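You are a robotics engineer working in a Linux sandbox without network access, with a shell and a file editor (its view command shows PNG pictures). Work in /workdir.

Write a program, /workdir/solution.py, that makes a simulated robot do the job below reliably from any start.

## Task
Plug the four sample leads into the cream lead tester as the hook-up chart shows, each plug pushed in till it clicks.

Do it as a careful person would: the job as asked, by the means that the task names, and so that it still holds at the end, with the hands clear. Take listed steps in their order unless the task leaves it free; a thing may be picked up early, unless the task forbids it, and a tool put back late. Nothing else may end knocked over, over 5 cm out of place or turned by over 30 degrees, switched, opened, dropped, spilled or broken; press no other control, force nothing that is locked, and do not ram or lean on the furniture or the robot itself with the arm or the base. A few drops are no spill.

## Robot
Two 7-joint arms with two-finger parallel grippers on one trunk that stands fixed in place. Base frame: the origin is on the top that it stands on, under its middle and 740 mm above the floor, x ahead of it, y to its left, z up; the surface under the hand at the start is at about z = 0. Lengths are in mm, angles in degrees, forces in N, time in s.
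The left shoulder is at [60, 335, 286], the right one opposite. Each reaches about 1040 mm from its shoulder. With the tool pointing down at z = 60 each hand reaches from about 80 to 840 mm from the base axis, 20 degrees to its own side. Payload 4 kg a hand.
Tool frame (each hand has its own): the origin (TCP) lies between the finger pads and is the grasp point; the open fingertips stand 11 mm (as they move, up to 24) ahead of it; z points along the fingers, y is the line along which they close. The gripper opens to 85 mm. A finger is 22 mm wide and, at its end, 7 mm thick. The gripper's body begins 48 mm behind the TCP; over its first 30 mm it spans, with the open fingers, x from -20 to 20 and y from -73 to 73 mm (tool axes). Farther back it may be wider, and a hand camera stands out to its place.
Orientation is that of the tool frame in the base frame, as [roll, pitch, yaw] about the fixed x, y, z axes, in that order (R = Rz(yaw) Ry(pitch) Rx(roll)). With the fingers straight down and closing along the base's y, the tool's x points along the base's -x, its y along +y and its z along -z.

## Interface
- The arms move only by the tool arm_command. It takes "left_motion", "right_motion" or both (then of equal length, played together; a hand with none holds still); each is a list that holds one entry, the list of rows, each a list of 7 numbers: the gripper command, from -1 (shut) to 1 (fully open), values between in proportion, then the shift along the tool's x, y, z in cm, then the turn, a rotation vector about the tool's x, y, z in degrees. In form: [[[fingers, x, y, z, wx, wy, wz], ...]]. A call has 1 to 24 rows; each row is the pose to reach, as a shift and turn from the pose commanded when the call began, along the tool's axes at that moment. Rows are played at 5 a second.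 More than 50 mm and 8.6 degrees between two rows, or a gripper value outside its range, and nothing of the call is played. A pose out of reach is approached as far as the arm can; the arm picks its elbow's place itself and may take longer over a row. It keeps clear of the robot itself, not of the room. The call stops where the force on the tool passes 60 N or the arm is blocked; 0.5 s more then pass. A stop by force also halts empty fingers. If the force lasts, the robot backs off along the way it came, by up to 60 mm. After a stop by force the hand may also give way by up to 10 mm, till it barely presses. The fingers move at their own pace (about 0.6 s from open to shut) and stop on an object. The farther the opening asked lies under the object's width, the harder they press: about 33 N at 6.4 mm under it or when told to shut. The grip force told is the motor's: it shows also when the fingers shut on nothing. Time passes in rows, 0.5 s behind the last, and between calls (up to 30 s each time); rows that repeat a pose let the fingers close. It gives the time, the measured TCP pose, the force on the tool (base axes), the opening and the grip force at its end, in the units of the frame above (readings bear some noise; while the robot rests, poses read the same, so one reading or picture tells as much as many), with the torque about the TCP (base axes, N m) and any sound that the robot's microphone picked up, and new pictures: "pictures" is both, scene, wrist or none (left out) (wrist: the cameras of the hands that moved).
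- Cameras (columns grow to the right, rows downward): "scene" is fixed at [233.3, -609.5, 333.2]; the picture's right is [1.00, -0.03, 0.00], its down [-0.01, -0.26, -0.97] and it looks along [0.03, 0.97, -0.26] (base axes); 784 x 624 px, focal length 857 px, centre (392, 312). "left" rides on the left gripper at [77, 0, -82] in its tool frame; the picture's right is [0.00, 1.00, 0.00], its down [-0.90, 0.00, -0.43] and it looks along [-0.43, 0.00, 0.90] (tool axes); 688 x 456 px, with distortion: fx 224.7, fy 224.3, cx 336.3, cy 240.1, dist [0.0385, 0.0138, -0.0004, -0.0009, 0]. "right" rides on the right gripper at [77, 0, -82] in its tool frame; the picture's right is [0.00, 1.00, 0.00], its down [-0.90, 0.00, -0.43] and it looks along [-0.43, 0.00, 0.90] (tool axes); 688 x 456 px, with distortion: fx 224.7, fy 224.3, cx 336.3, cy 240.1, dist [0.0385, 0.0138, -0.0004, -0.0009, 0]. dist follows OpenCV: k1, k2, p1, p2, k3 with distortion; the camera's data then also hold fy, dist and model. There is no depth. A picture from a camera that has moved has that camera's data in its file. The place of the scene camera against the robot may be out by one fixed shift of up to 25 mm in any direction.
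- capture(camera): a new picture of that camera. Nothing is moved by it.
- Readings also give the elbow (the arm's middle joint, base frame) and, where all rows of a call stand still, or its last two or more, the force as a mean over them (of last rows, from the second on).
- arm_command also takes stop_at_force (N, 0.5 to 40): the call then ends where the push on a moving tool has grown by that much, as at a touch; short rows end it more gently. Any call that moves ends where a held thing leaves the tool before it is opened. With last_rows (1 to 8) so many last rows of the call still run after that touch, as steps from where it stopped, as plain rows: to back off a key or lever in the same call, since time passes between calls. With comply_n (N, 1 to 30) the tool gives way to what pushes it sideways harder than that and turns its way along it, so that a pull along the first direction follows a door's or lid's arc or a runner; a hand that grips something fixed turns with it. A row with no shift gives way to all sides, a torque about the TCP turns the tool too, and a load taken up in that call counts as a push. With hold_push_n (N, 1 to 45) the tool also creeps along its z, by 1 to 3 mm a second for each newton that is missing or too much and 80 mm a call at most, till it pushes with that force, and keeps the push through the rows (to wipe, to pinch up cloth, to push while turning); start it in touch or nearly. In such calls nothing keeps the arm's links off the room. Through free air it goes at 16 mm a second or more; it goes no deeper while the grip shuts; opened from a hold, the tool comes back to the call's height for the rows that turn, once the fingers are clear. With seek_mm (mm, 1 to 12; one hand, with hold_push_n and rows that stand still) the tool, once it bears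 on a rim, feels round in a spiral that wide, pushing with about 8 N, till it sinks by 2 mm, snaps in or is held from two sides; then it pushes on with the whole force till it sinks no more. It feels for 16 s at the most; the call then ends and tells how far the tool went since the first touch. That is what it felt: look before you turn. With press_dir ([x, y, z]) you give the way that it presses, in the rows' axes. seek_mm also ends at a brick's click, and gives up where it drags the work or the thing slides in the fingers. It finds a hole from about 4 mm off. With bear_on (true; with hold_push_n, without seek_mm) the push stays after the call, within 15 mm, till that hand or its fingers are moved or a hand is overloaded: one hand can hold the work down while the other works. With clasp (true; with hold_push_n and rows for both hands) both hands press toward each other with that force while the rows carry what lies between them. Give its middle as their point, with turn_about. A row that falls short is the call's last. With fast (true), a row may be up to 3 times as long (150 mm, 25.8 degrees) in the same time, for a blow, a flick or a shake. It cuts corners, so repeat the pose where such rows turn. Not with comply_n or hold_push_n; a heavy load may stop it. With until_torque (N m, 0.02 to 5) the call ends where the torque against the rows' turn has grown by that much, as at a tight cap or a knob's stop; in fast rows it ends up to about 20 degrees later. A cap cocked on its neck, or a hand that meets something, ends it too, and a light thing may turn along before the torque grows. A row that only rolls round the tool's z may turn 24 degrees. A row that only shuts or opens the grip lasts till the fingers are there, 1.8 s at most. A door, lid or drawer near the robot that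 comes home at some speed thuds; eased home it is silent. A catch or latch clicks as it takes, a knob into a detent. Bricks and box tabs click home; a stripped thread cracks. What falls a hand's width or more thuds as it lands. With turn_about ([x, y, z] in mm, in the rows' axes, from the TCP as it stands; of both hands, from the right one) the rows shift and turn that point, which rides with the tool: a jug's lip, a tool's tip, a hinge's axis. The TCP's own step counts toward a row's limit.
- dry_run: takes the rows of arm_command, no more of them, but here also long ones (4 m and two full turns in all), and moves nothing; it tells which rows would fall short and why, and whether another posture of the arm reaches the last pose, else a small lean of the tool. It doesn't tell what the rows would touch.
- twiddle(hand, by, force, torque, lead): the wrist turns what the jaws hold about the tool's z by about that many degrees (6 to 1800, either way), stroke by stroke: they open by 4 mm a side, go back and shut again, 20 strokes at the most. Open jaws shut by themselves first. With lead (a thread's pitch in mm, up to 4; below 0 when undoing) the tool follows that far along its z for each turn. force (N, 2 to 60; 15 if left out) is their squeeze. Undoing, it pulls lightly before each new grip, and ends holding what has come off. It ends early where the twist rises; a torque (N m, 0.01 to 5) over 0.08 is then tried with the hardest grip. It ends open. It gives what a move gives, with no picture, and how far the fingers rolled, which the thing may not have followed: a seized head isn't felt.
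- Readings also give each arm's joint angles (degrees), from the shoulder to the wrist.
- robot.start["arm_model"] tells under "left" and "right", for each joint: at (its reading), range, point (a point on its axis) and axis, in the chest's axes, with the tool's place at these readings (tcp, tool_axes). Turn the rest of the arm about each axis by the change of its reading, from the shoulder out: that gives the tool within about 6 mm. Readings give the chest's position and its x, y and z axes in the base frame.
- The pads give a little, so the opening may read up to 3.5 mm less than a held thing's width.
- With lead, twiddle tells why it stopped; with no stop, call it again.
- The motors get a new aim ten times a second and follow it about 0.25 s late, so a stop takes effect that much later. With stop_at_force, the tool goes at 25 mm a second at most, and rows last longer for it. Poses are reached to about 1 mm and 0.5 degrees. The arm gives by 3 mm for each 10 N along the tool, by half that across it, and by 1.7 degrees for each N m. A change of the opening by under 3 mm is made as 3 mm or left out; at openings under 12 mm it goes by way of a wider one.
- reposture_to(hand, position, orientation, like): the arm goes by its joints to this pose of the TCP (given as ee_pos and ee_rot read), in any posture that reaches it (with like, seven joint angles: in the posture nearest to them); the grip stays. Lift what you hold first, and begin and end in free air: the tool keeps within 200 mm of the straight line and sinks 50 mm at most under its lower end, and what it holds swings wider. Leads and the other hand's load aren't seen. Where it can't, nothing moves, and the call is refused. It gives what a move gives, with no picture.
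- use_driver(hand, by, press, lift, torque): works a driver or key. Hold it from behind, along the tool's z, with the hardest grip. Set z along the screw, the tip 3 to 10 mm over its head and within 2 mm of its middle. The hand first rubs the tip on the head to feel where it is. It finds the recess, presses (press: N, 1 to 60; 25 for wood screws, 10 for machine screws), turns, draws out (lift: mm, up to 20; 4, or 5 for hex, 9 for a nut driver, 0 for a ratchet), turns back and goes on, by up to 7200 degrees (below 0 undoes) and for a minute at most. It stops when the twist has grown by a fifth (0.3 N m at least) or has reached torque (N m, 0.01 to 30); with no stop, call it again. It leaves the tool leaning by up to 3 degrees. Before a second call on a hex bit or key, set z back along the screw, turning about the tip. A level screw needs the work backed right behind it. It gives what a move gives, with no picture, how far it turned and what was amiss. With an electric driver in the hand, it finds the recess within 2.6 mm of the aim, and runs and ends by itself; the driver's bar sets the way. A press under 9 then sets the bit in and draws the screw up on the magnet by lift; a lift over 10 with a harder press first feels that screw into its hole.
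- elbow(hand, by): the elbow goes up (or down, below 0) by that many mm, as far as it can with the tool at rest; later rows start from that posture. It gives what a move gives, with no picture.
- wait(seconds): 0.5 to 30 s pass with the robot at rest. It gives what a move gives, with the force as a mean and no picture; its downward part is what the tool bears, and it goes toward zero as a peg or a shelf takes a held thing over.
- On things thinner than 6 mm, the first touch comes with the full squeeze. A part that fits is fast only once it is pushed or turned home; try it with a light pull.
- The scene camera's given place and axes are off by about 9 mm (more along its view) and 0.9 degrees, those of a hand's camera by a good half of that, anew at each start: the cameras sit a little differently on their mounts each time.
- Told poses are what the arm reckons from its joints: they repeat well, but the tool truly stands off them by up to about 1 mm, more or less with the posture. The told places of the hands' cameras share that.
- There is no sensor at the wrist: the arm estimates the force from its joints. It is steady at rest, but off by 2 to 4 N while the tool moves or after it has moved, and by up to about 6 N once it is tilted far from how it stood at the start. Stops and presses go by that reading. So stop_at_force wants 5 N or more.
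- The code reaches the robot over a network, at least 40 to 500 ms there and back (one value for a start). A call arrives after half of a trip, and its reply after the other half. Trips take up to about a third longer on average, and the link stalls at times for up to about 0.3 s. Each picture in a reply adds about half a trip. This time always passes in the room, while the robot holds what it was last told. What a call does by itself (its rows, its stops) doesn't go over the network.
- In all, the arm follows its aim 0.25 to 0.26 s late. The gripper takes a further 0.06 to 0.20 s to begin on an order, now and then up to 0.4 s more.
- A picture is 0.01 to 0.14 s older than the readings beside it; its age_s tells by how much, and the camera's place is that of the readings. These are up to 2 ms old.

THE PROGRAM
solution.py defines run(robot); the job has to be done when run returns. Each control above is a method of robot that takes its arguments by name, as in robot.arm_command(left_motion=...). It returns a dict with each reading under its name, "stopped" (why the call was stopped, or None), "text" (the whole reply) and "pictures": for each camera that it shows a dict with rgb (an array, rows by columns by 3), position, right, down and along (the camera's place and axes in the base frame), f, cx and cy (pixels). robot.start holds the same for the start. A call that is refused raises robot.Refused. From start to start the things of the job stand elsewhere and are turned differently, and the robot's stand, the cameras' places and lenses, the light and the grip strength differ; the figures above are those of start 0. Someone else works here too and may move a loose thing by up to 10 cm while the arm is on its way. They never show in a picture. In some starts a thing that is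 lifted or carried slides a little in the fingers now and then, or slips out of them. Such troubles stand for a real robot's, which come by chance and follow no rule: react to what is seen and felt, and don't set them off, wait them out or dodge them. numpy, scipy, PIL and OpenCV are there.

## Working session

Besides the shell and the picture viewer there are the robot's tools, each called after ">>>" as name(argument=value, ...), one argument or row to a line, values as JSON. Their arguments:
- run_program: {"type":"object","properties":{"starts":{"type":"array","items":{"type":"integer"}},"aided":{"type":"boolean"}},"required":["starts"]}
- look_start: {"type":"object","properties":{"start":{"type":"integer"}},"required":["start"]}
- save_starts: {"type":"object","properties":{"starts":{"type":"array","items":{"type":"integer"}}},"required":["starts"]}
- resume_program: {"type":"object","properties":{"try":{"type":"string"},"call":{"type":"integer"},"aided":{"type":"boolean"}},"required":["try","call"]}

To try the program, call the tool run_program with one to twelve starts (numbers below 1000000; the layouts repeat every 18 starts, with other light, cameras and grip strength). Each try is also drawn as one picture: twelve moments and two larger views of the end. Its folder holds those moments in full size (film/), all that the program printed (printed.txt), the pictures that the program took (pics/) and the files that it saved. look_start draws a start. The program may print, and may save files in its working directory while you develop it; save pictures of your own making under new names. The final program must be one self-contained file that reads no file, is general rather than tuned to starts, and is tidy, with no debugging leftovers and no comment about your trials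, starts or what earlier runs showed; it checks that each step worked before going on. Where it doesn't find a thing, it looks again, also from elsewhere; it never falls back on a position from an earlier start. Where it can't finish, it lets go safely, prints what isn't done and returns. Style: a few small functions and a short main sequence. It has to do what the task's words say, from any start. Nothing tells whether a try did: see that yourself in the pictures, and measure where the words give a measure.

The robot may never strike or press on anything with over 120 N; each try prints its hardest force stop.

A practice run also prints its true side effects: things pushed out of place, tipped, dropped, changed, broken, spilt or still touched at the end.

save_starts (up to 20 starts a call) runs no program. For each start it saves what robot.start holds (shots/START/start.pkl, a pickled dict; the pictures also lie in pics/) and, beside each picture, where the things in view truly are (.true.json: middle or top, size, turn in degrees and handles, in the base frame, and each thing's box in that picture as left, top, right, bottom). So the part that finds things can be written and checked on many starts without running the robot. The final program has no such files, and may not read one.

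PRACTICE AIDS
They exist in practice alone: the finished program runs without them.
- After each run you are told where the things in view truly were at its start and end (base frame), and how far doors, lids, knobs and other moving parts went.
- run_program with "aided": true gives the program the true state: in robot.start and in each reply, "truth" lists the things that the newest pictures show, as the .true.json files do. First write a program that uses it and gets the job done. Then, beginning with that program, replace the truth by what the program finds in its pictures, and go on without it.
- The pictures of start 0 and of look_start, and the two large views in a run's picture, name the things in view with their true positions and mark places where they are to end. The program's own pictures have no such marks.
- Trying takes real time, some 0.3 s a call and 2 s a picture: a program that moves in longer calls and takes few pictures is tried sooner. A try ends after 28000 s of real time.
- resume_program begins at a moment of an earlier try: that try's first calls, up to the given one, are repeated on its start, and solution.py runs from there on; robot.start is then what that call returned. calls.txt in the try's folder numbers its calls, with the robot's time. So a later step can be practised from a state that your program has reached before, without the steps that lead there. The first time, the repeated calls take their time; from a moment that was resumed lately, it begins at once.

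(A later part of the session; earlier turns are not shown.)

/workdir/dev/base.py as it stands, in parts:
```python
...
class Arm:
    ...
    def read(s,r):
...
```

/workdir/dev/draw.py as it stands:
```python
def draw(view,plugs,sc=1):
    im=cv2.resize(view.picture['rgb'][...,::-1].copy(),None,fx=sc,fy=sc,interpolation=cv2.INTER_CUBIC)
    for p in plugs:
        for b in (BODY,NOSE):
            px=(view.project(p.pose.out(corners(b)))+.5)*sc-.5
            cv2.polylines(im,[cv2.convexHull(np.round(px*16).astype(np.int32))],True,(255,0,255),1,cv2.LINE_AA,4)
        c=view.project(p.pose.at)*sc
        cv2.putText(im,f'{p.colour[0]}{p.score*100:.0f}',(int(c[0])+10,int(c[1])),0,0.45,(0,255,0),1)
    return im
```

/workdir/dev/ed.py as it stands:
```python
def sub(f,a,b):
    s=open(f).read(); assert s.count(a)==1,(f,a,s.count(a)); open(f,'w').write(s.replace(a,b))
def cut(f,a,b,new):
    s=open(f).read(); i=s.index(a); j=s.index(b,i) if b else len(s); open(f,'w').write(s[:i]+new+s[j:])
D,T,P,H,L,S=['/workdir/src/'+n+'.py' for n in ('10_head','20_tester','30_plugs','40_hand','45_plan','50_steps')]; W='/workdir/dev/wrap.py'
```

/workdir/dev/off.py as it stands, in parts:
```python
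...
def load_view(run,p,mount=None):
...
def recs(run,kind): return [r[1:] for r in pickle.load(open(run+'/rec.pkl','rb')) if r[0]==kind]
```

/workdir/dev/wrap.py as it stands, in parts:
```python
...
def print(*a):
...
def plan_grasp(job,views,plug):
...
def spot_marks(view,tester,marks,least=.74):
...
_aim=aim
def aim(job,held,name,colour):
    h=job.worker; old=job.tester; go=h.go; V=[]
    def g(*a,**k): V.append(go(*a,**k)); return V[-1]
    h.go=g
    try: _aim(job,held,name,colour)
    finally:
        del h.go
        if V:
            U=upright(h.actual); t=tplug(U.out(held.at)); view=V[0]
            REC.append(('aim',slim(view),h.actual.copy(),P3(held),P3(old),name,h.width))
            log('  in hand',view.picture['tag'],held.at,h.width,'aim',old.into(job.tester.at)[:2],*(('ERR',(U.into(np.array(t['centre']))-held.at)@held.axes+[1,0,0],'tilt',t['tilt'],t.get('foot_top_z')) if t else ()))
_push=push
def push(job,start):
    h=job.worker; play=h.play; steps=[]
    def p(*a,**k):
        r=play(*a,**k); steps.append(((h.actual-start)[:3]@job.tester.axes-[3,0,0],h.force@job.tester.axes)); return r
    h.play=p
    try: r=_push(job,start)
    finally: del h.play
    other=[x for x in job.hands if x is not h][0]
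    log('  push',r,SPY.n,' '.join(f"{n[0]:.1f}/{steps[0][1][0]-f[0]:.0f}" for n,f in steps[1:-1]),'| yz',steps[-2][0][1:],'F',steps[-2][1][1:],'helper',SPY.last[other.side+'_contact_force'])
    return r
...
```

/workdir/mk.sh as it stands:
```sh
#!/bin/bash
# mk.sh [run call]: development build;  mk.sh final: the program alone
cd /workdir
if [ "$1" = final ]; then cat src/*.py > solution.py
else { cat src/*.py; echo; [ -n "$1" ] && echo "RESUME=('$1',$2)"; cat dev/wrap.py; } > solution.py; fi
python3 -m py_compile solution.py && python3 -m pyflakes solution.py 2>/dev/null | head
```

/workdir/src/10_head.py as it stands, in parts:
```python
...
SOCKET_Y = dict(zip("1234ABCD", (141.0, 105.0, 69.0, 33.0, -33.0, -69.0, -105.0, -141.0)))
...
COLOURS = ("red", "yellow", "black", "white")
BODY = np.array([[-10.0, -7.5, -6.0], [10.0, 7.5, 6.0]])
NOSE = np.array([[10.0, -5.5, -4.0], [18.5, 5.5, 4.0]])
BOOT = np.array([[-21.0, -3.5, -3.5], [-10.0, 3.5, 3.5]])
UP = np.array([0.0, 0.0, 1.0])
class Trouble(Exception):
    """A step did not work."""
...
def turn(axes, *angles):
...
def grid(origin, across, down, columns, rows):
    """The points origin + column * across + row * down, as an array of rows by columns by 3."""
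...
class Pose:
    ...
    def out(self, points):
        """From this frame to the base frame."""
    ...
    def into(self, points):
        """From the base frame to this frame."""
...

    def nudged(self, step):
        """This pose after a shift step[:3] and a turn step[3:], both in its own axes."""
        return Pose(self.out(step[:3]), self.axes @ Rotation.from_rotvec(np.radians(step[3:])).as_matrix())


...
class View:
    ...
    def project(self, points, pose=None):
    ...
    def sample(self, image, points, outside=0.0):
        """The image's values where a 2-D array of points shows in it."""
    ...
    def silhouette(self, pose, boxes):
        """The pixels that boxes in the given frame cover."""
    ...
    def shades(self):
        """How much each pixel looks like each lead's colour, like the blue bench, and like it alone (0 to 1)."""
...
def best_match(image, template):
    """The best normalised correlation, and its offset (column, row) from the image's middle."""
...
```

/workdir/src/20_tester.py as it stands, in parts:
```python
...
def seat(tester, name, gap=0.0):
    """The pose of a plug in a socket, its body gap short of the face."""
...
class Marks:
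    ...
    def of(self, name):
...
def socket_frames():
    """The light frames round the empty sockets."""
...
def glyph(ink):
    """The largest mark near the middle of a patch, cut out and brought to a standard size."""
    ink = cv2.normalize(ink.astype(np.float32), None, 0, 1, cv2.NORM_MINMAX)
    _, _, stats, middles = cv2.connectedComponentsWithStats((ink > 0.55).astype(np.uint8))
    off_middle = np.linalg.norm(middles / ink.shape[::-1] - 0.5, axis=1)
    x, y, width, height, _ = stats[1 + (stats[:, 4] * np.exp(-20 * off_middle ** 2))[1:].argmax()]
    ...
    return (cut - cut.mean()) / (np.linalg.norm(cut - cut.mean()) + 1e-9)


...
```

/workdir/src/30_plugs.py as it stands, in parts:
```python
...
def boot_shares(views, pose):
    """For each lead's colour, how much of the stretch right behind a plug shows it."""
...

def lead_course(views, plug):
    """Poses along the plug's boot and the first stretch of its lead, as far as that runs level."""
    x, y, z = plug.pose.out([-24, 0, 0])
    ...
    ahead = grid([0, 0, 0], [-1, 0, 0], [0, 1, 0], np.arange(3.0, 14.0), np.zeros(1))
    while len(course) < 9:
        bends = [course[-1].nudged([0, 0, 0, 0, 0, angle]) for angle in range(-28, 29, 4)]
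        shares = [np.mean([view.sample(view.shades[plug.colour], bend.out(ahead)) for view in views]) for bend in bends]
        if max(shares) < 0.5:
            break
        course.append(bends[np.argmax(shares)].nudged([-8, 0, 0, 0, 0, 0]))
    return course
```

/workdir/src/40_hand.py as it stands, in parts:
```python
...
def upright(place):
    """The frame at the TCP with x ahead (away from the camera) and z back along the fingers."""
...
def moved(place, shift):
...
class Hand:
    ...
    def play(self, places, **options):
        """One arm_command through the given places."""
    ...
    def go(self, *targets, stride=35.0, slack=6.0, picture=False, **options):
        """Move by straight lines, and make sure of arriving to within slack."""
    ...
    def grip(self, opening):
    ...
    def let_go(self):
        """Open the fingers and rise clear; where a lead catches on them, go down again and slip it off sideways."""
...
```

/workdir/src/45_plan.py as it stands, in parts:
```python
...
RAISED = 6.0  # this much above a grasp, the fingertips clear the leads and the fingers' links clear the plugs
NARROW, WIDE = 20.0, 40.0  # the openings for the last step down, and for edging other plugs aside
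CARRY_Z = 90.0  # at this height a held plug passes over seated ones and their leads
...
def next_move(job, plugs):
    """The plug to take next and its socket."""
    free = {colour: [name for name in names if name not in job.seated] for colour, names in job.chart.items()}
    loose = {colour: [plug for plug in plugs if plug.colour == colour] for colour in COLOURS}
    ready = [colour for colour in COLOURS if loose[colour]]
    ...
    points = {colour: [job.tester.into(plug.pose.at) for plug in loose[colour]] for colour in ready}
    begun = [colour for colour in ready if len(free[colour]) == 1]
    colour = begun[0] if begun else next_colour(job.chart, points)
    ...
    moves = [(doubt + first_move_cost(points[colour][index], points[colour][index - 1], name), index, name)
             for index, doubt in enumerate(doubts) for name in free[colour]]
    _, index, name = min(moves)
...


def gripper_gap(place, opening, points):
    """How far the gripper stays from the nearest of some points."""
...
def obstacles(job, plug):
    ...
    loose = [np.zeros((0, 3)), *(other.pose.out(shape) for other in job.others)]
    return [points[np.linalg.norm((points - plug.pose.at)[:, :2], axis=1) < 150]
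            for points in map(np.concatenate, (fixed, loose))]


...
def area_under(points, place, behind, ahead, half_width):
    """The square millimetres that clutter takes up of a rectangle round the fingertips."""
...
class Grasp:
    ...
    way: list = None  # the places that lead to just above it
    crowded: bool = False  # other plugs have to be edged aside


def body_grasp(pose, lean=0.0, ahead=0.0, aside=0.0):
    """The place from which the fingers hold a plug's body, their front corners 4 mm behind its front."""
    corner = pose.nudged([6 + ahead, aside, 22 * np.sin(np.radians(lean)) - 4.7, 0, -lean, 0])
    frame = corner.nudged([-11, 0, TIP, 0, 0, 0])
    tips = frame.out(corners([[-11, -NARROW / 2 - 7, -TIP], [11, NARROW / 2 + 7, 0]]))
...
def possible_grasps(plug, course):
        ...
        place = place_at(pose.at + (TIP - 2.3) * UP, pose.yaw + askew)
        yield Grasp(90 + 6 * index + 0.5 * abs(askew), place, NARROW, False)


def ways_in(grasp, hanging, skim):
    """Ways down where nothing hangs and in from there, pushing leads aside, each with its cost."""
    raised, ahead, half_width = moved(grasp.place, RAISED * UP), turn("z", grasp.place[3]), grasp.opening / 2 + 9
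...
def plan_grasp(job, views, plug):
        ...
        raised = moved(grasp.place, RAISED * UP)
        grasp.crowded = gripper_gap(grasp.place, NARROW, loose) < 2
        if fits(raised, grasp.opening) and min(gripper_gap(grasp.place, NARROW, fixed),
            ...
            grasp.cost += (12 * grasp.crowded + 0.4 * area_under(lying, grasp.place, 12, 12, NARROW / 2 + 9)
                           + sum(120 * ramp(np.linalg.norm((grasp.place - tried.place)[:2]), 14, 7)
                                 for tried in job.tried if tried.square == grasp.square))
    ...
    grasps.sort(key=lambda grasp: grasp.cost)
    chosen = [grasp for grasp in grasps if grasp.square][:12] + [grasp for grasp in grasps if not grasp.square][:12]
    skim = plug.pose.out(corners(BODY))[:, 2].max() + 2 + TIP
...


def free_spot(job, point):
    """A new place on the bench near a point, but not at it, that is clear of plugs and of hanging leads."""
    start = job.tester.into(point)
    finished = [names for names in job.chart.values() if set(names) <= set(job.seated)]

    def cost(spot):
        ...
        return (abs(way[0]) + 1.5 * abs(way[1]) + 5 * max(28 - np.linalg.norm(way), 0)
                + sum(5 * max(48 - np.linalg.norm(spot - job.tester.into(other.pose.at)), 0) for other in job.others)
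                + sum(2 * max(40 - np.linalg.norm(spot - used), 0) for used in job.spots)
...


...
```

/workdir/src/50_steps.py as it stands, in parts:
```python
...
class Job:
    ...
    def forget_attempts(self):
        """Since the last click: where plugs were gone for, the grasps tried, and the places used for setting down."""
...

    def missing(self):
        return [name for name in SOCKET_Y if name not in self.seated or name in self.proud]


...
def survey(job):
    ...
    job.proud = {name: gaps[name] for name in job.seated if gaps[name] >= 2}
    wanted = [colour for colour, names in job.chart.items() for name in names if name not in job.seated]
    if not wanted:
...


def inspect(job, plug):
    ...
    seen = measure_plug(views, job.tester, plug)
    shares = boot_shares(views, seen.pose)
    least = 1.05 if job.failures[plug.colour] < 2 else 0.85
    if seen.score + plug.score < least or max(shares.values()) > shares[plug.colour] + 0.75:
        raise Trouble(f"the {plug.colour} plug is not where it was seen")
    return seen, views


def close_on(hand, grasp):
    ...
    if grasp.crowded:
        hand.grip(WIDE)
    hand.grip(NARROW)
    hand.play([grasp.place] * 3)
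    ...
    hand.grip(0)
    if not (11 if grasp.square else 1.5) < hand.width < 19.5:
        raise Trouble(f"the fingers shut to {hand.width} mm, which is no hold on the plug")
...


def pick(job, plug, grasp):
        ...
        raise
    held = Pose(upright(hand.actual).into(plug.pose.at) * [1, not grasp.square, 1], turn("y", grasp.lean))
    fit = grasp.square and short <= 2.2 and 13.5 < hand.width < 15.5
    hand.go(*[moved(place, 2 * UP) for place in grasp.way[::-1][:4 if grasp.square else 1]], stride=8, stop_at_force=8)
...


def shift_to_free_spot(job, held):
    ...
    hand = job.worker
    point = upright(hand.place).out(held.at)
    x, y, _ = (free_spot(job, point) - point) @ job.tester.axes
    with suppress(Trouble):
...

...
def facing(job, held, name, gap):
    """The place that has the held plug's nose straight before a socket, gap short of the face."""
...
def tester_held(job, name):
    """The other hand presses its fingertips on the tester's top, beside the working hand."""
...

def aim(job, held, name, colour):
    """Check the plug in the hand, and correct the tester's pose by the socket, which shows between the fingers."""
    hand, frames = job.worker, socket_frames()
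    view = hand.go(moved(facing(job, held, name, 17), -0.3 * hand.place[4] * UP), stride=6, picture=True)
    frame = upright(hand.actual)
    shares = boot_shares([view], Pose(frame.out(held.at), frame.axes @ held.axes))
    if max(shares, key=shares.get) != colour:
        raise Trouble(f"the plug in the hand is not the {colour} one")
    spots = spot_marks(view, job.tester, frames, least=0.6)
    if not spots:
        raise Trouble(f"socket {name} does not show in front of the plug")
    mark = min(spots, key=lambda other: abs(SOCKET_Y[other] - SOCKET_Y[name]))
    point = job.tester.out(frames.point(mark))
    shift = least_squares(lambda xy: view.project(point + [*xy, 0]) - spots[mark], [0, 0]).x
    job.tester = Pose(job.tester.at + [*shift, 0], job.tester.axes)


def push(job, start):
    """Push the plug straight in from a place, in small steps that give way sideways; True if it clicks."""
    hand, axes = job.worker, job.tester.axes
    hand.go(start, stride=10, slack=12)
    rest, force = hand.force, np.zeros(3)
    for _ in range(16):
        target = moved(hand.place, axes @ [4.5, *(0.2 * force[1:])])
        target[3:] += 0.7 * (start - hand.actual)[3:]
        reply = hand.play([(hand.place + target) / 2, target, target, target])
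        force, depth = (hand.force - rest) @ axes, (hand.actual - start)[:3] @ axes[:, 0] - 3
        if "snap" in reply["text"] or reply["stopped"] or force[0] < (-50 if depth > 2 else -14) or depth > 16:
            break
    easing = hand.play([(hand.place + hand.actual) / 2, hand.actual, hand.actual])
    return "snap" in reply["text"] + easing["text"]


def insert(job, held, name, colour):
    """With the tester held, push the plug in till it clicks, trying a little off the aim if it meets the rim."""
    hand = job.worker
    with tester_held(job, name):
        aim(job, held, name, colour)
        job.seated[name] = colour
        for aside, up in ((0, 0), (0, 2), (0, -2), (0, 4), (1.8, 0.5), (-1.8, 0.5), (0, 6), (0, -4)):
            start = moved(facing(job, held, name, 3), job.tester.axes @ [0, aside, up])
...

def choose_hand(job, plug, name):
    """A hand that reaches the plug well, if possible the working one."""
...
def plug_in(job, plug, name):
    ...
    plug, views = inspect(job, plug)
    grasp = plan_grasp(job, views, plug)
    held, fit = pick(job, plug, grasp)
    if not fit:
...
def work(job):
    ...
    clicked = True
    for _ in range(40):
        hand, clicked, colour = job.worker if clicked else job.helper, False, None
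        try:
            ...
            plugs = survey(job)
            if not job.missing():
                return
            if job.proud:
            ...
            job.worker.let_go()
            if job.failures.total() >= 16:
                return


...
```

```bash
cd /workdir && cat > dev/t20.py <<'E'
exec(open('/workdir/dev/off.py').read())
def slid(view, pose):
    shifts = np.arange(-12.0, 14.0, 0.5)
    white = view.shades["white"]
    ev = []
    for s in shifts:
        p = pose.nudged([s,0,0,0,0,0])
        m = view.silhouette(p, (BODY*[1,.85,1], NOSE)) > view.silhouette(p, [BOOT - [[12,0,0],[0,0,0]]])
        ev.append((white[m]-0.4).sum())
    return shifts[np.argmax(ev)]
rows=[];ims=[]
for run in sorted(glob.glob('runs/022_*')+glob.glob('runs/015_*')+glob.glob('runs/014_*')):
    for r in recs(run,'aim'):
        v,act,held,old,name,w=r[:6]
        view=load_view(run,v); U=upright(act); held=Pose(*held); pose=Pose(U.out(held.at),U.axes@held.axes)
        P=[x for x in v['truth'] if 'plug' in x['name']]
        t=min(P,key=lambda x:np.linalg.norm(pose.at-np.array(x['centre'])))
        e=pose.into(np.array(t['centre']))+[1,0,0]
        s=slid(view,pose); sight=pose.into(view.pose.at)
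        exp=e[0]-e[2]*sight[0]/sight[2]
        rows.append((s,exp))
        if abs(s-exp)>2 or abs(exp)>3:
            print(run[5:],name,t['name'][:3],w,e,s,round(exp,1))
            x,y=view.project(pose.at).astype(int); im=cv2.resize(view.rgb[y-60:y+60,x-45:x+45,::-1].astype(np.uint8),None,fx=2.5,fy=2.5); ims.append(im)
rows=np.array(rows); d=rows[:,0]-rows[:,1]; print(len(d),np.median(d),np.percentile(d,[1,5,25,75,95,99]),np.percentile(rows,[1,5,25,50,75,95,99],axis=0).T)
ims=ims[:16]
while len(ims)%8: ims.append(ims[0]*0)
cv2.imwrite('v/a.png',np.vstack([np.hstack(ims[i:i+8]) for i in range(0,len(ims),8)]))
E
python3 dev/t20.py
```

```text
014_start20 1 yel 14.8 [ 1.3 -0.2 -0.3] 13.5 1.1
014_start20 D whi 14.8 [0.6 0.2 0. ] -1.5 0.6
014_start21 4 bla 14.8 [ 1.2  0.3 -0.1] 13.5 1.1
014_start21 1 yel 14.8 [ 0.6 -0.  -0.1] 13.5 0.5
014_start21 3 whi 14.8 [ 0.3  0.2 -0.2] -2.0 0.1
014_start21 D whi 14.8 [ 0.9 -0.3 -0.3] -2.0 0.6
014_start21 2 red 14.8 [ 0.3 -0.6  0.8] 13.5 1.0
014_start22 1 yel 14.7 [-0.5  0.7  0.2] 13.5 -0.4
015_start23 1 yel 16.0 [ 8.7  1.  -0.2] 11.0 8.6
015_start23 2 red 14.8 [ 0.6 -0.3 -0.3] 13.5 0.4
015_start24 1 yel 14.7 [-0.6  0.   0.1] 12.0 -0.5
015_start24 D whi 14.7 [ 1.3  0.1 -0.5] -12.0 0.9
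015_start24 4 bla 14.7 [ 2.5 -0.   0.7] 13.0 3.1
015_start25 1 yel 14.7 [0.3 0.3 0.7] 13.0 0.8
015_start26 1 yel 14.8 [0.2 0.2 0.5] 13.5 0.6
015_start26 2 red 14.8 [-1.  -0.3  0.8] 2.0 -0.3
015_start27 1 yel 14.7 [0.2 0.5 0.7] 13.5 0.7
015_start27 D whi 14.7 [ 0.  -0.5  0.7] -2.0 0.5
015_start27 3 whi 14.7 [ 0.7 -0.2 -0.2] -1.5 0.6
015_start37 1 yel 14.8 [ 0.7  0.9 -0.1] 13.0 0.6
015_start37 A yel 14.8 [-0.6  0.4  0.7] 13.0 -0.0
015_start37 B bla 14.8 [-0.3  0.5 -0.3] 12.0 -0.5
015_start37 C red 14.8 [ 0.4  0.4 -0.3] 12.0 0.2
015_start37 4 bla 14.8 [0.1 0.1 0.3] 13.5 0.4
022_start29 1 yel 15.1 [ 1.  -0.4 -0.2] 13.0 0.8
022_start29 2 red 15.1 [1.4 0.1 0.7] 7.5 2.0
022_start29 D whi 14.8 [ 0.9 -0.7  0.1] -1.5 1.0
022_start29 3 whi 14.8 [ 0.8 -0.1  0.5] -1.0 1.3
022_start30 4 bla 15.2 [-0.2  0.  -0.4] 1.0 -1.1
022_start31 1 yel 14.8 [-0.5 -0.   0. ] 13.5 -0.5
022_start31 2 red 14.8 [-0.  -0.2 -0.6] 12.5 -0.5
022_start31 3 whi 14.8 [-1.  -0.1  0.6] 8.5 -0.5
022_start32 B bla 14.8 [2.5 0.6 1.1] 3.0 3.4
022_start32 D whi 14.8 [1.2 0.3 0.2] -1.0 1.4
022_start32 1 yel 14.8 [ 1.6  0.7 -0. ] 13.5 1.6
022_start33 1 yel 14.7 [ 0.1  0.1 -0.3] 12.5 -0.2
022_start33 4 bla 14.7 [ 0.5 -0.4  0.6] 4.5 1.2
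022_start33 2 red 14.7 [-0.3 -0.2  0.1] 13.5 -0.3
022_start33 3 whi 15.4 [ 9.9 -0.3  0.2] 13.5 10.0
022_start34 1 yel 14.7 [ 0.9  0.1 -0.3] 13.5 0.7
022_start34 2 red 14.7 [ 0.5 -0.1 -0. ] 13.5 0.5
022_start34 C red 14.7 [ 0.2  0.  -0.1] 7.5 0.0
022_start35 1 yel 14.7 [-1.   0.5 -0.1] 13.0 -1.1
022_start35 4 bla 14.7 [-0.6 -0.7  0.2] 8.5 -0.4
022_start35 2 red 14.7 [ 0.3  1.  -0.2] 11.5 0.2
022_start35 3 whi 14.7 [ 0.4  0.5 -0.5] 6.5 -0.3
022_start36 1 yel 14.9 [-0.7 -0.4 -0.2] 13.0 -0.9
022_start36 D whi 15.1 [ 1.4 -0.2 -0.4] -1.0 1.0
022_start36 2 red 14.9 [ 1.8 -0.6 -0.2] -0.5 1.6
144 0.006230422129364643 [-2.6 -2.1 -0.8  2.1 13.  14. ] [[-2.  -1.5 -0.5  0.5  3.2 13.5 13.5]
 [-1.2 -0.8 -0.1  0.4  1.   1.7  6.3]]
```

```bash
cd /workdir && python3 - <<'E'
s=open('dev/t20.py').read()
i=s.index('def slid'); j=s.index('rows=[]')
s=s[:i]+'''def slid(view, pose):
    shifts = np.arange(-12.0, 14.0, 0.5)
    points = pose.out(grid(BODY[0] * [1, 0, 1], [1, 0, 0], [0, 1, 0], shifts, np.array([-6.2, -5.2, 5.2, 6.2])))
    bench = view.sample(view.shades["bench"], points).max(0)
    return shifts[np.cumsum(bench - 0.3).argmax()]
'''+s[j:]
open('dev/t20.py','w').write(s)
E
python3 dev/t20.py
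```

```text
014_start21 B bla 14.8 [-0.1 -0.1 -0.3] 7.5 -0.3
014_start21 4 bla 14.8 [ 1.2  0.3 -0.1] 6.5 1.1
014_start21 D whi 14.8 [ 0.9 -0.3 -0.3] 8.0 0.6
014_start22 B bla 14.7 [-0.6 -0.  -0.1] 1.5 -0.7
014_start22 4 bla 14.7 [0.2 0.9 0.1] 7.5 0.2
014_start22 A yel 15.0 [-1.   1.  -0.5] 1.0 -1.4
014_start22 2 red 14.7 [-0.9  0.9  0.2] 5.0 -0.7
014_start22 3 whi 14.7 [-0.4  1.  -0.1] 5.0 -0.4
014_start22 D whi 14.7 [-0.3  0.3 -0.2] 2.0 -0.4
015_start23 B bla 14.8 [ 0.4  0.7 -0.4] 8.0 0.0
015_start23 4 bla 14.8 [ 0.2  0.3 -0.2] 8.0 0.0
015_start23 1 yel 16.0 [ 8.7  1.  -0.2] 13.5 8.6
015_start23 2 red 14.8 [ 0.6 -0.3 -0.3] 6.0 0.4
015_start24 4 bla 14.7 [ 2.5 -0.   0.7] 3.5 3.1
015_start25 D whi 14.7 [ 0.   0.5 -0.3] 2.0 -0.2
015_start25 3 whi 14.7 [1.  0.9 0.2] 7.5 1.1
015_start25 B bla 14.7 [0.3 0.  0.1] 5.5 0.4
015_start25 4 bla 16.0 [ 0.5  1.4 -0.1] 4.5 0.4
015_start26 B bla 14.8 [1.2 0.2 0.3] 8.5 1.4
015_start26 4 bla 14.8 [-0.8  0.2  0.2] 5.0 -0.7
015_start26 A yel 14.8 [ 1.3 -0.2 -0.3] 3.5 1.0
015_start26 2 red 14.8 [-1.  -0.3  0.8] 2.5 -0.3
015_start26 D whi 14.8 [0.6 0.4 0.4] 7.0 1.0
015_start27 A yel 14.7 [ 1.2 -0.7  0.3] 5.0 1.5
015_start27 B bla 14.7 [-0.  -0.1  0.4] 5.5 0.3
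015_start27 4 bla 14.7 [ 0.2 -0.7 -0.3] 4.5 -0.0
015_start27 C red 16.0 [ 0.7 -1.6  0.6] 4.0 1.2
015_start37 B bla 14.8 [-0.3  0.5 -0.3] 7.0 -0.5
015_start37 C red 14.8 [ 0.4  0.4 -0.3] 4.5 0.2
015_start37 D whi 14.8 [0.3 0.5 0.1] 5.5 0.4
022_start28 4 bla 14.7 [ 0.1 -0.2  0.1] 3.5 0.1
022_start29 D whi 14.8 [ 0.9 -0.7  0.1] 5.0 1.0
022_start30 B bla 14.8 [ 0.8 -0.3 -0.6] 5.5 0.3
022_start30 4 bla 15.2 [-0.2  0.  -0.4] 1.0 -1.1
022_start31 B bla 14.8 [ 0.2 -0.2 -0.4] 2.0 -0.1
022_start31 4 bla 14.8 [ 0.5 -0.4  0.1] 6.0 0.5
022_start31 1 yel 14.8 [-0.5 -0.   0. ] 3.5 -0.5
022_start31 2 red 14.8 [-0.  -0.2 -0.6] 5.0 -0.5
022_start31 D whi 14.8 [-0.4 -0.1  0.3] 7.5 -0.2
022_start32 B bla 14.8 [2.5 0.6 1.1] 7.5 3.4
022_start32 4 bla 14.8 [ 0.5 -0.2  0.6] 4.5 1.0
022_start32 D whi 14.8 [1.2 0.3 0.2] 3.5 1.4
022_start33 1 yel 14.7 [ 0.1  0.1 -0.3] 5.0 -0.2
022_start33 A yel 14.7 [ 0.7 -0.4  1.2] 5.0 1.8
022_start33 B bla 14.7 [-0.2 -0.1 -0.2] 6.0 -0.4
022_start33 4 bla 14.7 [ 0.5 -0.4  0.6] 4.0 1.2
022_start33 2 red 14.7 [-0.3 -0.2  0.1] 3.5 -0.3
022_start33 D whi 14.7 [ 1.1  0.6 -0.4] 7.0 0.8
022_start33 3 whi 15.4 [ 9.9 -0.3  0.2] 13.5 10.0
022_start34 B bla 14.7 [ 0.3  0.2 -0.1] 4.5 0.3
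022_start34 4 bla 14.7 [ 0.7  0.2 -0.2] 10.5 0.5
022_start34 A yel 14.7 [ 0.4  0.2 -0.1] 8.0 0.3
022_start34 C red 14.7 [ 0.2  0.  -0.1] 9.5 0.0
022_start34 D whi 15.2 [-0.4  0.3 -0.4] 7.5 -0.7
022_start35 1 yel 14.7 [-1.   0.5 -0.1] 1.5 -1.1
022_start35 B bla 14.7 [-0.9 -0.6  0.5] 5.0 -0.5
022_start35 4 bla 14.7 [-0.6 -0.7  0.2] 2.0 -0.4
022_start35 C red 14.7 [-0.8 -0.7 -0.4] 1.0 -1.1
022_start35 D whi 14.7 [ 0.9  0.5 -0.3] 4.5 0.6
022_start36 B bla 14.9 [ 1.2 -0.7 -0.1] 8.0 1.2
022_start36 4 bla 14.9 [ 0.7 -0.3  0.6] 5.5 1.2
022_start36 1 yel 14.9 [-0.7 -0.4 -0.2] 2.0 -0.9
022_start36 3 whi 14.9 [-0.5 -0.1 -0.3] 6.0 -0.8
022_start36 D whi 15.1 [ 1.4 -0.2 -0.4] 7.5 1.0
022_start36 2 red 14.9 [ 1.8 -0.6 -0.2] 6.5 1.6
022_start36 2 red 14.9 [ 1.6 -0.8  0.1] 7.5 1.6
144 1.8287566142891762 [-1.1 -0.4  0.4  4.4  7.7  8.9] [[-0.5  0.1  1.   2.   5.   8.  12.2]
 [-1.2 -0.8 -0.1  0.4  1.   1.7  6.3]]
```

View /workdir/v/a.png

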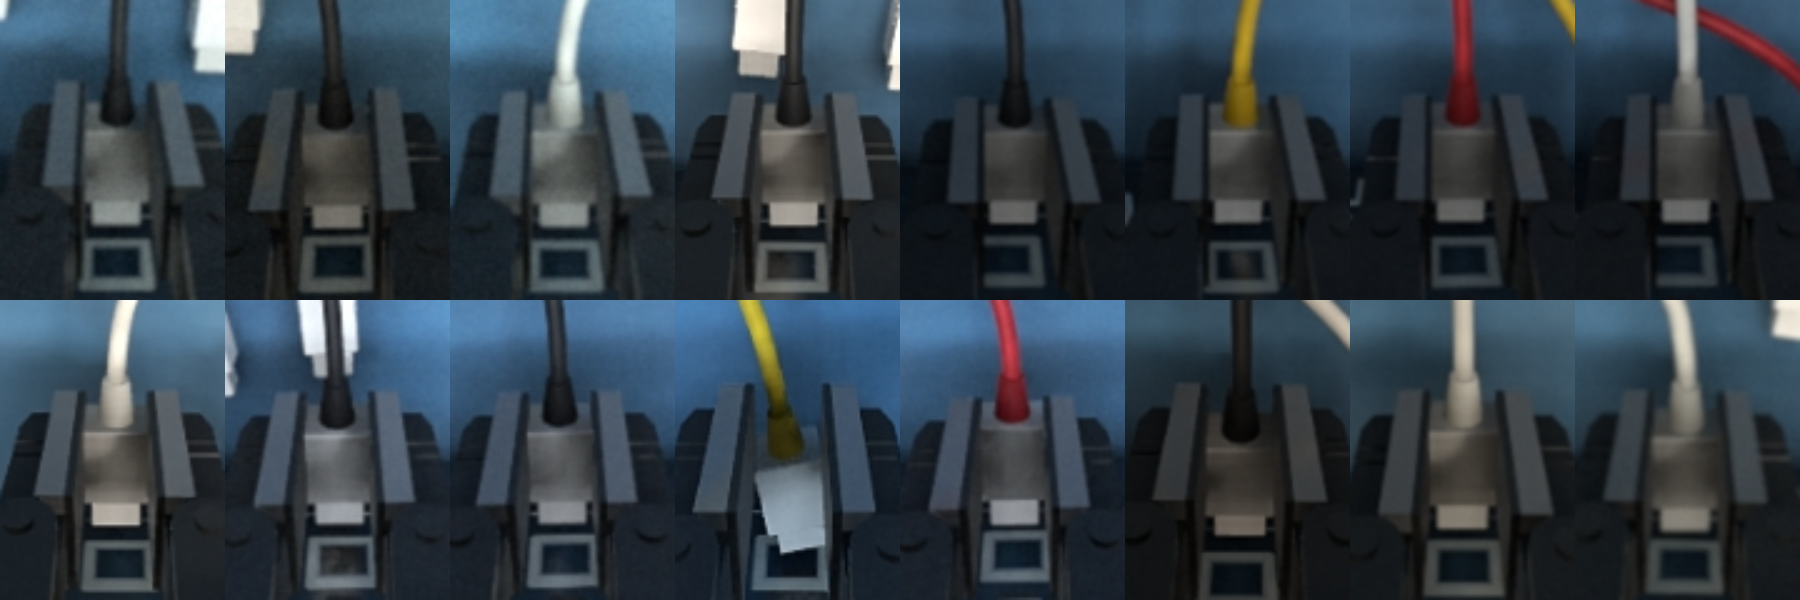

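```bash
cd /workdir && python3 - <<'E'
s=open('dev/t20.py').read()
i=s.index('def slid'); j=s.index('rows=[]')
s=s[:i]+'''def slid(view, pose):
    shifts = np.arange(-14.0, 14.0, 0.25)
    points = pose.out(grid(NOSE[1] * [1, 0, 1], [1, 0, 0], [0, 1, 0], shifts, np.arange(-2.0, 3.0)))
    light = view.sample(view.rgb[..., 0], points).mean(0)
    return shifts[np.argmax(light < 0.6 * np.maximum.accumulate(light))]
'''+s[j:]
s=s.replace("abs(s-exp)>2 or","abs(s-exp)>1.5 or")
open('dev/t20.py','w').write(s)
E
python3 dev/t20.py
```

```text
014_start20 A yel 15.1 [ 1.6  0.1 -1.3] -1.25 0.6
015_start23 1 yel 16.0 [ 8.7  1.  -0.2] 8.25 8.6
015_start24 4 bla 14.7 [ 2.5 -0.   0.7] 1.5 3.1
015_start26 B bla 14.8 [1.2 0.2 0.3] -0.5 1.4
015_start26 C red 14.8 [ 0.8 -0.   0.4] -0.5 1.1
015_start37 2 red 14.8 [-0.3  0.8  0.6] -1.75 0.2
022_start29 3 whi 14.8 [ 0.8 -0.1  0.5] -0.5 1.3
022_start32 B bla 14.8 [2.5 0.6 1.1] 1.75 3.4
022_start32 D whi 14.8 [1.2 0.3 0.2] -0.5 1.4
022_start32 C red 14.8 [2.1 0.3 0.1] 0.5 2.2
022_start33 A yel 14.7 [ 0.7 -0.4  1.2] -0.5 1.8
022_start33 3 whi 15.4 [ 9.9 -0.3  0.2] 8.0 10.0
022_start35 3 whi 14.7 [ 0.4  0.5 -0.5] 1.25 -0.3
022_start36 4 bla 14.9 [ 0.7 -0.3  0.6] -0.75 1.2
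022_start36 2 red 14.9 [ 1.8 -0.6 -0.2] 0.0 1.6
022_start36 2 red 14.9 [ 1.6 -0.8  0.1] 0.0 1.6
144 -0.5234457467165656 [-2.  -1.8 -1.2  0.1  0.6  1.2] [[-1.6 -1.2 -0.5  0.   0.2  1.2  5.4]
 [-1.2 -0.8 -0.1  0.4  1.   1.7  6.3]]
```

```bash
cd /workdir && cat > dev/t21.py <<'E'
exec(open('/workdir/dev/off.py').read())
rows=[];ims=[]
F=socket_frames()
for run in sorted(glob.glob('runs/022_*')+glob.glob('runs/015_*')+glob.glob('runs/014_*')):
    for r in recs(run,'aim'):
        v,act,held,old,name,w=r[:6]
        view=load_view(run,v); T=Pose(*old)
        seen=F.seen(view,T,13,SOCKET_Y[name],F.reach)
        sc,off=best_match(seen,F.of(name))
        rows.append((sc,*off/2))
        if sc<0.68 or np.abs(off/2).max()>2.5:
            print(run[5:],name,round(float(sc),2),off/2)
            ims.append(cv2.resize(cv2.normalize(seen[::-1,::-1],None,0,255,cv2.NORM_MINMAX).astype(np.uint8),None,fx=2,fy=2))
rows=np.array(rows); np.set_printoptions(precision=2); print(np.percentile(rows,[1,5,25,50,75,95,99],axis=0).T)
ims=ims[:16]
while len(ims)%8: ims.append(ims[0]*0)
cv2.imwrite('v/a.png',np.vstack([np.hstack(ims[i:i+8]) for i in range(0,len(ims),8)]))
E
python3 dev/t21.py
```

```text
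015_start23 1 0.45 [-0.3 -0.5]
022_start28 D 0.68 [0.  0.1]
022_start28 3 0.64 [0.1 0.3]
022_start33 4 0.59 [-0.4  0.5]
022_start33 3 0.42 [-0.2 -0.1]
022_start34 C 0.61 [0.7 0.8]
022_start35 A 0.65 [3.3 0.8]
022_start35 4 0.65 [0.3 0.3]
022_start35 C 0.73 [2.6 0.4]
022_start36 A 0.58 [-0.3 -0.9]
022_start36 D 0.63 [ 0.1 -1. ]
022_start36 2 0.59 [0.  0.1]
[[ 0.51  0.65  0.74  0.81  0.87  0.91  0.91]
 [-1.95 -1.27 -0.28  0.05  0.45  1.24  2.27]
 [-1.02 -0.86 -0.27  0.12  0.41  0.83  1.01]]
```

View /workdir/v/a.png

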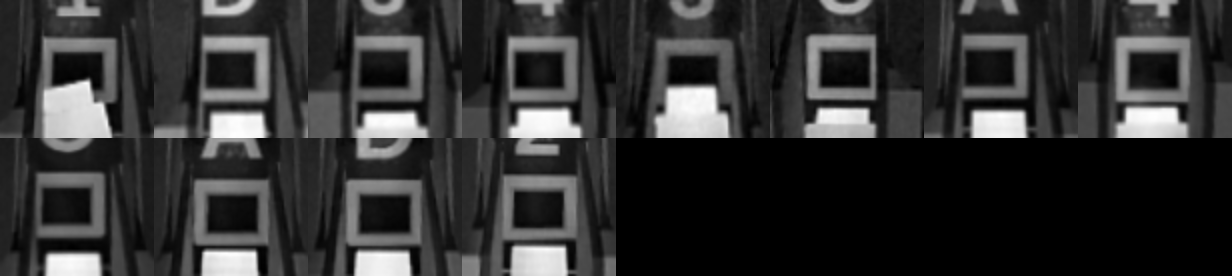

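```bash
cd /workdir && cp -r src src_022 && python3 - <<'E'
exec(open('dev/ed.py').read())
sub(D,'''    def nudged(self, step):''','''    def carrying(self, pose):
        """A pose that is given in this frame, in the base frame."""
        return Pose(self.out(pose.at), self.axes @ pose.axes)

    def nudged(self, step):''')
sub(T,'''    off_middle = np.linalg''','''    if len(stats) < 2:
        return np.zeros(16 * 20)
    off_middle = np.linalg''')
sub(P,'''def lead_course(views, plug):
    """Poses along the plug's boot and the first stretch of its lead, as far as that runs level."""''','''def nose_shift(view, pose):
    """How far a held plug's nose, which is light against the tester's face, lies ahead of its expected place."""
    shifts = np.arange(-14.0, 14.0, 0.25)
    points = pose.out(grid(NOSE[1] * [1, 0, 1], [1, 0, 0], [0, 1, 0], shifts, np.arange(-2.0, 3.0)))
    light = view.sample(view.rgb[..., 0], points).mean(0)
    return shifts[np.argmax(light < 0.6 * np.maximum.accumulate(light))]


def lead_course(views, plug):
    """Poses along the plug's boot and the first half of its lead, as far as that runs level."""''')
sub(P,"while len(course) < 9:","while len(course) < 15:")
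sub(L,"axis=1) < 150]","axis=1) < 220]")
sub(L,'''    free = {colour: [name for name in names if name not in job.seated] for colour, names in job.chart.items()}
''','')
sub(L,"if len(free[colour]) == 1]","if len(job.free(colour)) == 1]")
sub(L,"for name in free[colour]]","for name in job.free(colour)]")
sub(L,'''    crowded: bool = False  # other plugs have to be edged aside
''','''    crowded: bool = False  # other plugs have to be edged aside

    @property
    def snug(self):
        """The opening for the last step down."""
        return NARROW if self.square else self.opening
''')
sub(L,"NARROW, WIDE = 20.0, 40.0  # the openings for the last step down, and for edging other plugs aside",
      "NARROW = 20.0  # an opening that just passes over a plug's body\nEDGING = 20.0  # the fingers open by this much more to edge other plugs aside")
sub(L,'''        yield Grasp(90 + 6 * index + 0.5 * abs(askew), place, NARROW, False)
''','''        yield Grasp(90 + 6 * index + 0.5 * abs(askew), place, NARROW, False)
    for lean, askew in itertools.product((0, 15, 30), (-52, -28, 28, 52)):
        place = body_grasp(Pose(plug.pose.at, turn("z", yaw + askew)), lean, 5 + lean / 8)
        yield Grasp(100 + lean + 0.7 * abs(askew), place, 22 + 0.45 * abs(askew), False)
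''')
cut(L,"        grasp.crowded = gripper_gap","                           + sum(120",'''        grasp.crowded = gripper_gap(grasp.place, grasp.snug, loose) < 2
        widest = max(grasp.opening, grasp.snug + EDGING * grasp.crowded)
        if (fits(raised, grasp.opening) and gripper_gap(raised, widest, fixed) > 3
                and gripper_gap(grasp.place, grasp.snug, fixed) > 3):
            grasp.cost += (12 * grasp.crowded + 0.4 * area_under(lying, grasp.place, 12, 12, grasp.snug / 2 + 9)
''')
sub(L,"if not grasp.square][:12]","if not grasp.square][:20]")
sub(L,'''def free_spot(job, point):
    """A new place on the bench near a point, but not at it, that is clear of plugs and of hanging leads."""
    start = job.tester.into(point)
''','''def free_spot(job, pose):
    """A new place on the bench for a plug, near where it is, that is clear of plugs and of hanging leads."""
    start, sideways = job.tester.into(pose.at), abs(pose.axes[:, 0] @ job.tester.axes[:, 1])
''')
sub(L,'''                + sum(5 * max(48''','''                + 5 * max(spot[0] + 60 + 35 * sideways, 0)
                + sum(5 * max(48''')
sub(S,'''    def missing(self):''','''    def free(self, colour):
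        """The sockets that still wait for a lead."""
        return [name for name in self.chart[colour] if name not in self.seated]

    def missing(self):''')
sub(S,"wanted = [colour for colour, names in job.chart.items() for name in names if name not in job.seated]","wanted = [colour for colour in COLOURS for _ in job.free(colour)]")
cut(S,"    shares = boot_shares(views, seen.pose)","        raise Trouble(f\"the {plug.colour} plug is not where",'''    shares = boot_shares(views, seen.pose)
    likeliest = max(shares, key=shares.get)
    if shares[likeliest] > shares[seen.colour] + 0.6 and job.free(likeliest):
        seen.colour = likeliest
    least = 1.05 if job.failures[plug.colour] < 2 else 0.85
    if seen.score + plug.score < least or shares[likeliest] > shares[seen.colour] + 0.75:
''')
sub(S,'''        hand.grip(WIDE)
    hand.grip(NARROW)''','''        hand.grip(grasp.snug + EDGING)
    hand.grip(grasp.snug)''')
sub(S,"< hand.width < 19.5:","< hand.width < grasp.snug - 0.5:")
sub(S,'''    held = Pose(upright(hand.actual).into(plug.pose.at) * [1, not grasp.square, 1], turn("y", grasp.lean))
''','''    frame = upright(hand.actual)
    held = Pose(frame.into(plug.pose.at), frame.axes.T @ plug.pose.axes)
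    if grasp.square:
        held = Pose(held.at * [1, 0, 1], turn("y", grasp.lean))
''')
sub(S,'''    point = upright(hand.place).out(held.at)
    x, y, _ = (free_spot(job, point) - point) @ job.tester.axes''','''    pose = upright(hand.place).carrying(held)
    x, y, _ = (free_spot(job, pose) - pose.at) @ job.tester.axes''')
cut(S,"def aim(job","def choose_hand",'''def aim(job, held, name, colour):
    """Check the plug in the hand, and correct the tester's pose by the socket, which shows between the fingers."""
    hand, frames = job.worker, socket_frames()
    view = hand.go(moved(facing(job, held, name, 17), -0.3 * hand.place[4] * UP), stride=6, picture=True)
    pose = upright(hand.actual).carrying(held)
    shares = boot_shares([view], pose)
    if not -4 < nose_shift(view, pose) < 4.5:
        raise Trouble(f"the {colour} plug has shifted in the fingers")
    if max(shares, key=shares.get) != colour:
        raise Trouble(f"the plug in the hand is not the {colour} one")
    spots, point = spot_marks(view, job.tester, frames, least=0.5), job.tester.out(frames.point(name))
    if name not in spots:
        raise Trouble(f"socket {name} does not show in front of the plug")
    shift = least_squares(lambda xy: view.project(point + [*xy, 0]) - spots[name], [0, 0]).x
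    job.tester = Pose(job.tester.at + [*shift, 0], job.tester.axes)


def push(job, start, rest):
    """Push the plug straight in from a place, in small steps that give way sideways; True if it clicks."""
    hand, axes = job.worker, job.tester.axes
    hand.go(start, stride=10, slack=12)
    force, depth = np.zeros(3), -3.0
    for _ in range(16):
        target = moved(hand.place, axes @ [4.5, *(0.2 * force[1:])])
        target[3:] += 0.7 * (start - hand.actual)[3:]
        reply = hand.play([(hand.place + target) / 2, target, target, target])
        force, before, depth = (hand.force - rest) @ axes, depth, (hand.actual - start)[:3] @ axes[:, 0] - 3
        on_rim = depth < min(before + 0.4, 2)
        if "snap" in reply["text"] or reply["stopped"] or -force[0] > (14 if on_rim else 48) or depth > 16:
            break
    easing = hand.play([(hand.place + hand.actual) / 2, hand.actual, hand.actual])
    return "snap" in reply["text"] + easing["text"]


def insert(job, held, name, colour):
    """With the tester held, push the plug in till it clicks, trying a little off the aim if it meets the rim."""
    hand = job.worker
    with tester_held(job, name):
        aim(job, held, name, colour)
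        hand.go(facing(job, held, name, 5), stride=10, slack=12)
        job.seated[name], rest = colour, hand.force
        for aside, up in ((0, 0), (0, 2), (0, -2), (0, 4), (1.8, 0.5), (-1.8, 0.5), (0, 6), (0, -4)):
            start = moved(facing(job, held, name, 3), job.tester.axes @ [0, aside, up])
            if push(job, start, rest):
                break
            hand.go(moved(start, -3 * job.tester.axes[:, 0]), stride=5, slack=12)
        else:
            hand.go(facing(job, held, name, 17), stride=5)
            raise Trouble(f"the {colour} plug did not click into socket {name}")
    hand.grip(24)
    hand.go(moved(hand.place, -3 * job.tester.axes[:, 0]), slack=12)
    hand.let_go()
    job.forget_attempts()


''')
sub(S,'''    grasp = plan_grasp(job, views, plug)
''','''    if name not in job.chart[plug.colour]:
        name = min(job.free(plug.colour), key=lambda name: np.linalg.norm(seat(job.tester, name).at - plug.pose.at))
    grasp = plan_grasp(job, views, plug)
''')
sub(S,'''    for _ in range(40):
        hand, clicked''','''    for rounds_left in reversed(range(45)):
        hand, clicked''')
sub(S,'''            if not job.missing():
                return''','''            if not job.missing() or not rounds_left or job.failures.total() >= 18:
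                return''')
sub(S,'''            if job.failures.total() >= 16:
                return
''','')
sub(W,"def push(job,start):","def push(job,start,rest):")
sub(W,"r=_push(job,start)","r=_push(job,start,rest)")
sub(W,"'aim',old.into(job.tester.at)[:2],","'nose',nose_shift(view,U.carrying(held)),'aim',old.into(job.tester.at)[:2],")
E
./mk.sh; python3 dev/t8.py runs/022_start30:4,7,8,11 runs/022_start33:6,9,10 runs/022_start32:9,12,13
```

```text
4 red TUG False 164 [-19.9   0.    0. ] 0.4; 7 red TUG False 136 [124.9   0.    0. ] 0.3; 8 red TUG False 131 [36.1  0.   0. ] 0.3; there is no room to take the red plug
6 white TUG False 136 [-86.7   0.    0. ] 0.3; 9 white TUG False 128 [-16.7   0.    0. ] 0.4; 10 white TUG False 114 [-22.2   0.    0. ] 0.4; 9 red TUG False 138 [16.5  0.   0. ] 0.4; there is no room to take the white plug
13 white TUG False 108 [12.4  0.   0. ] 0.4; 
```

View /workdir/v/a.png

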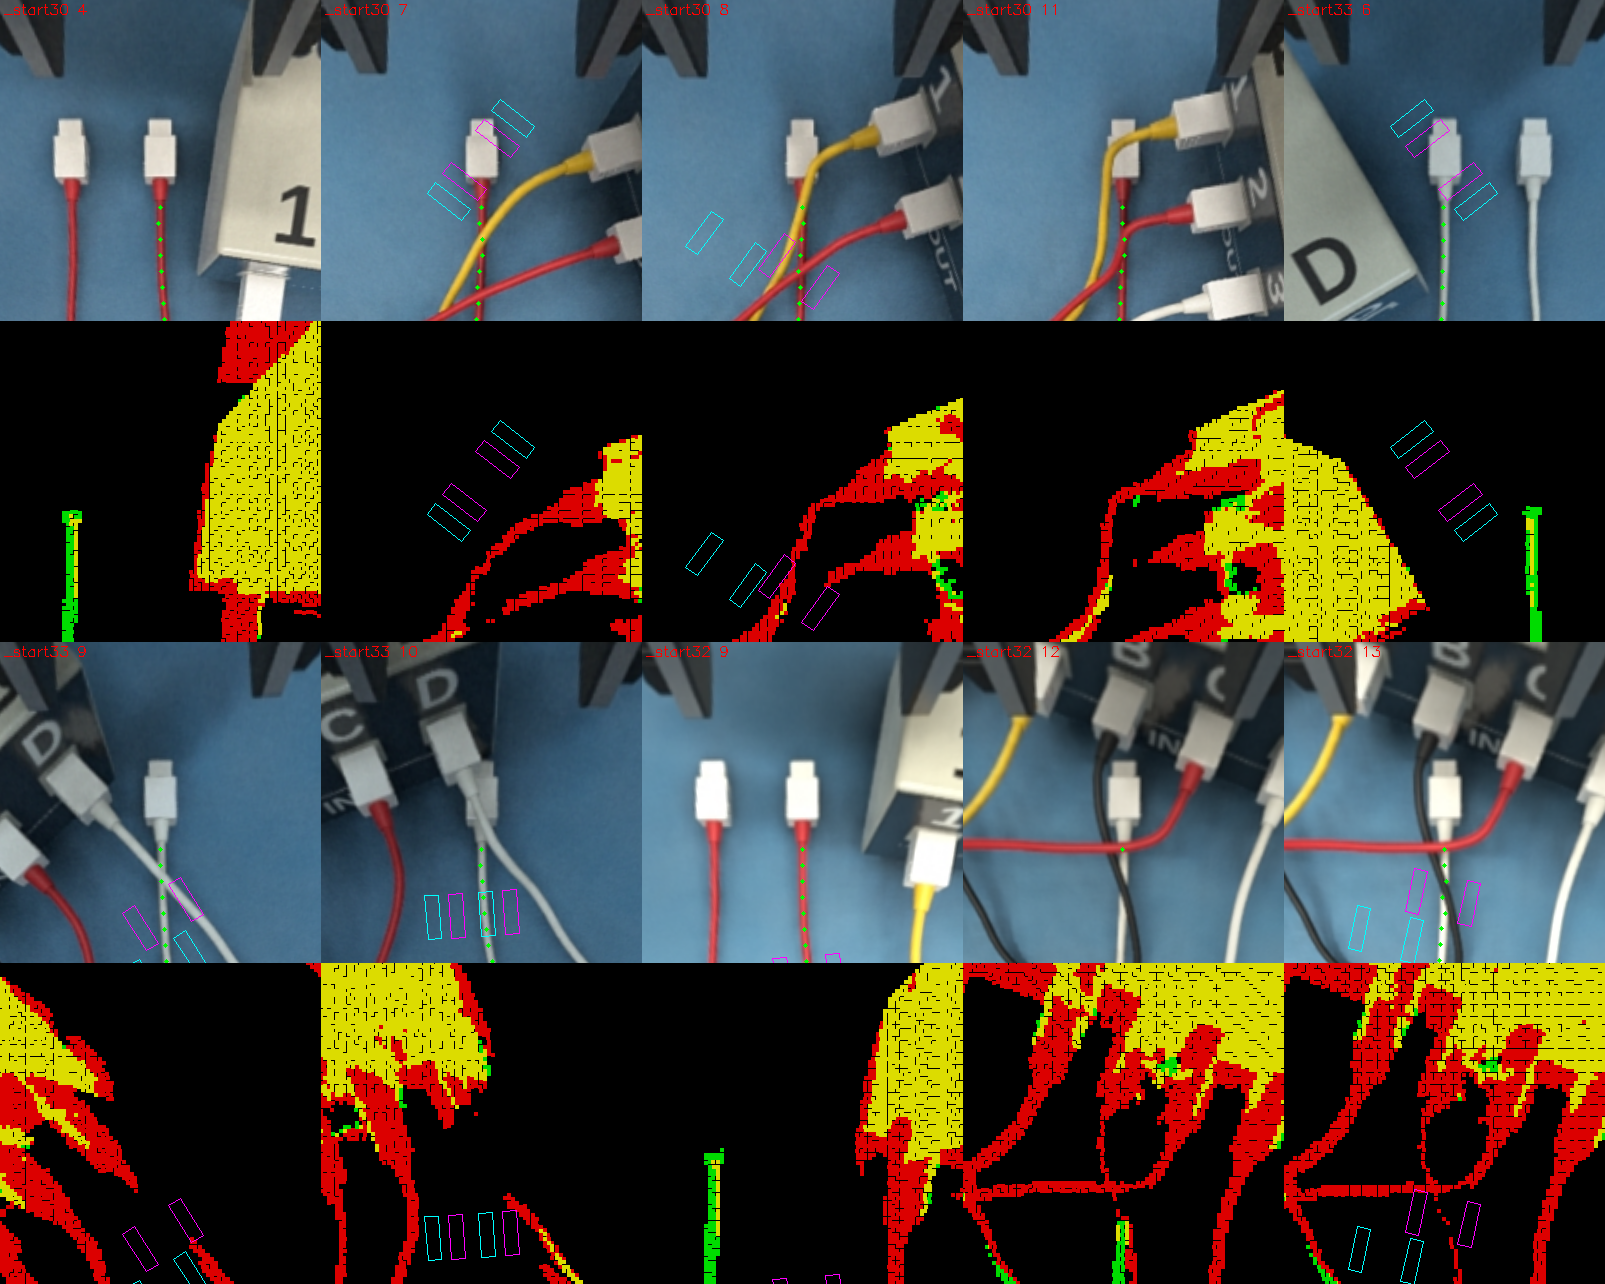

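```bash
cd /workdir && python3 - <<'E'
exec(open('dev/ed.py').read())
cut(P,"        shares = [np.mean([view.sample(view.shades[plug.colour], bend","        course.append",'''        shares = [np.mean([view.sample(lead, bend.out(ahead)) for view, lead in zip(views, leads)]) for bend in bends]
        if max(shares) < 0.55:
            break
''')
sub(P,"    while len(course) < 15:",'''    leads = [np.maximum(view.shades[plug.colour], 0.45 * (1 - view.shades["bench"])) for view in views]  # or hidden
    while len(course) < 15:''')
E
./mk.sh; python3 dev/t8.py runs/022_start30:4,7,8 runs/022_start33:9,10 runs/022_start32:2,5,12,13 runs/022_start28:6
```

```text
4 red TUG False 164 [-19.9   0.    0. ] 0.4; 7 red TUG False 136 [124.9   0.    0. ] 0.3; 8 red TUG False 131 [36.1  0.   0. ] 0.3; 9 white TUG False 128 [-16.7   0.    0. ] 0.4; 10 white TUG False 114 [-22.2   0.    0. ] 0.4; 2 yellow TUG False 102 [4.6 0.  0. ] 0.4; 5 yellow TUG True 122 [12.  0.  0.] 0.5; 12 white TUG False 102 [24.7  0.   0. ] 0.4; 13 white TUG False 102 [28.4  0.   0. ] 0.4; 6 white TUG False 144 [-7.6  0.   0. ] 0.4; 
```

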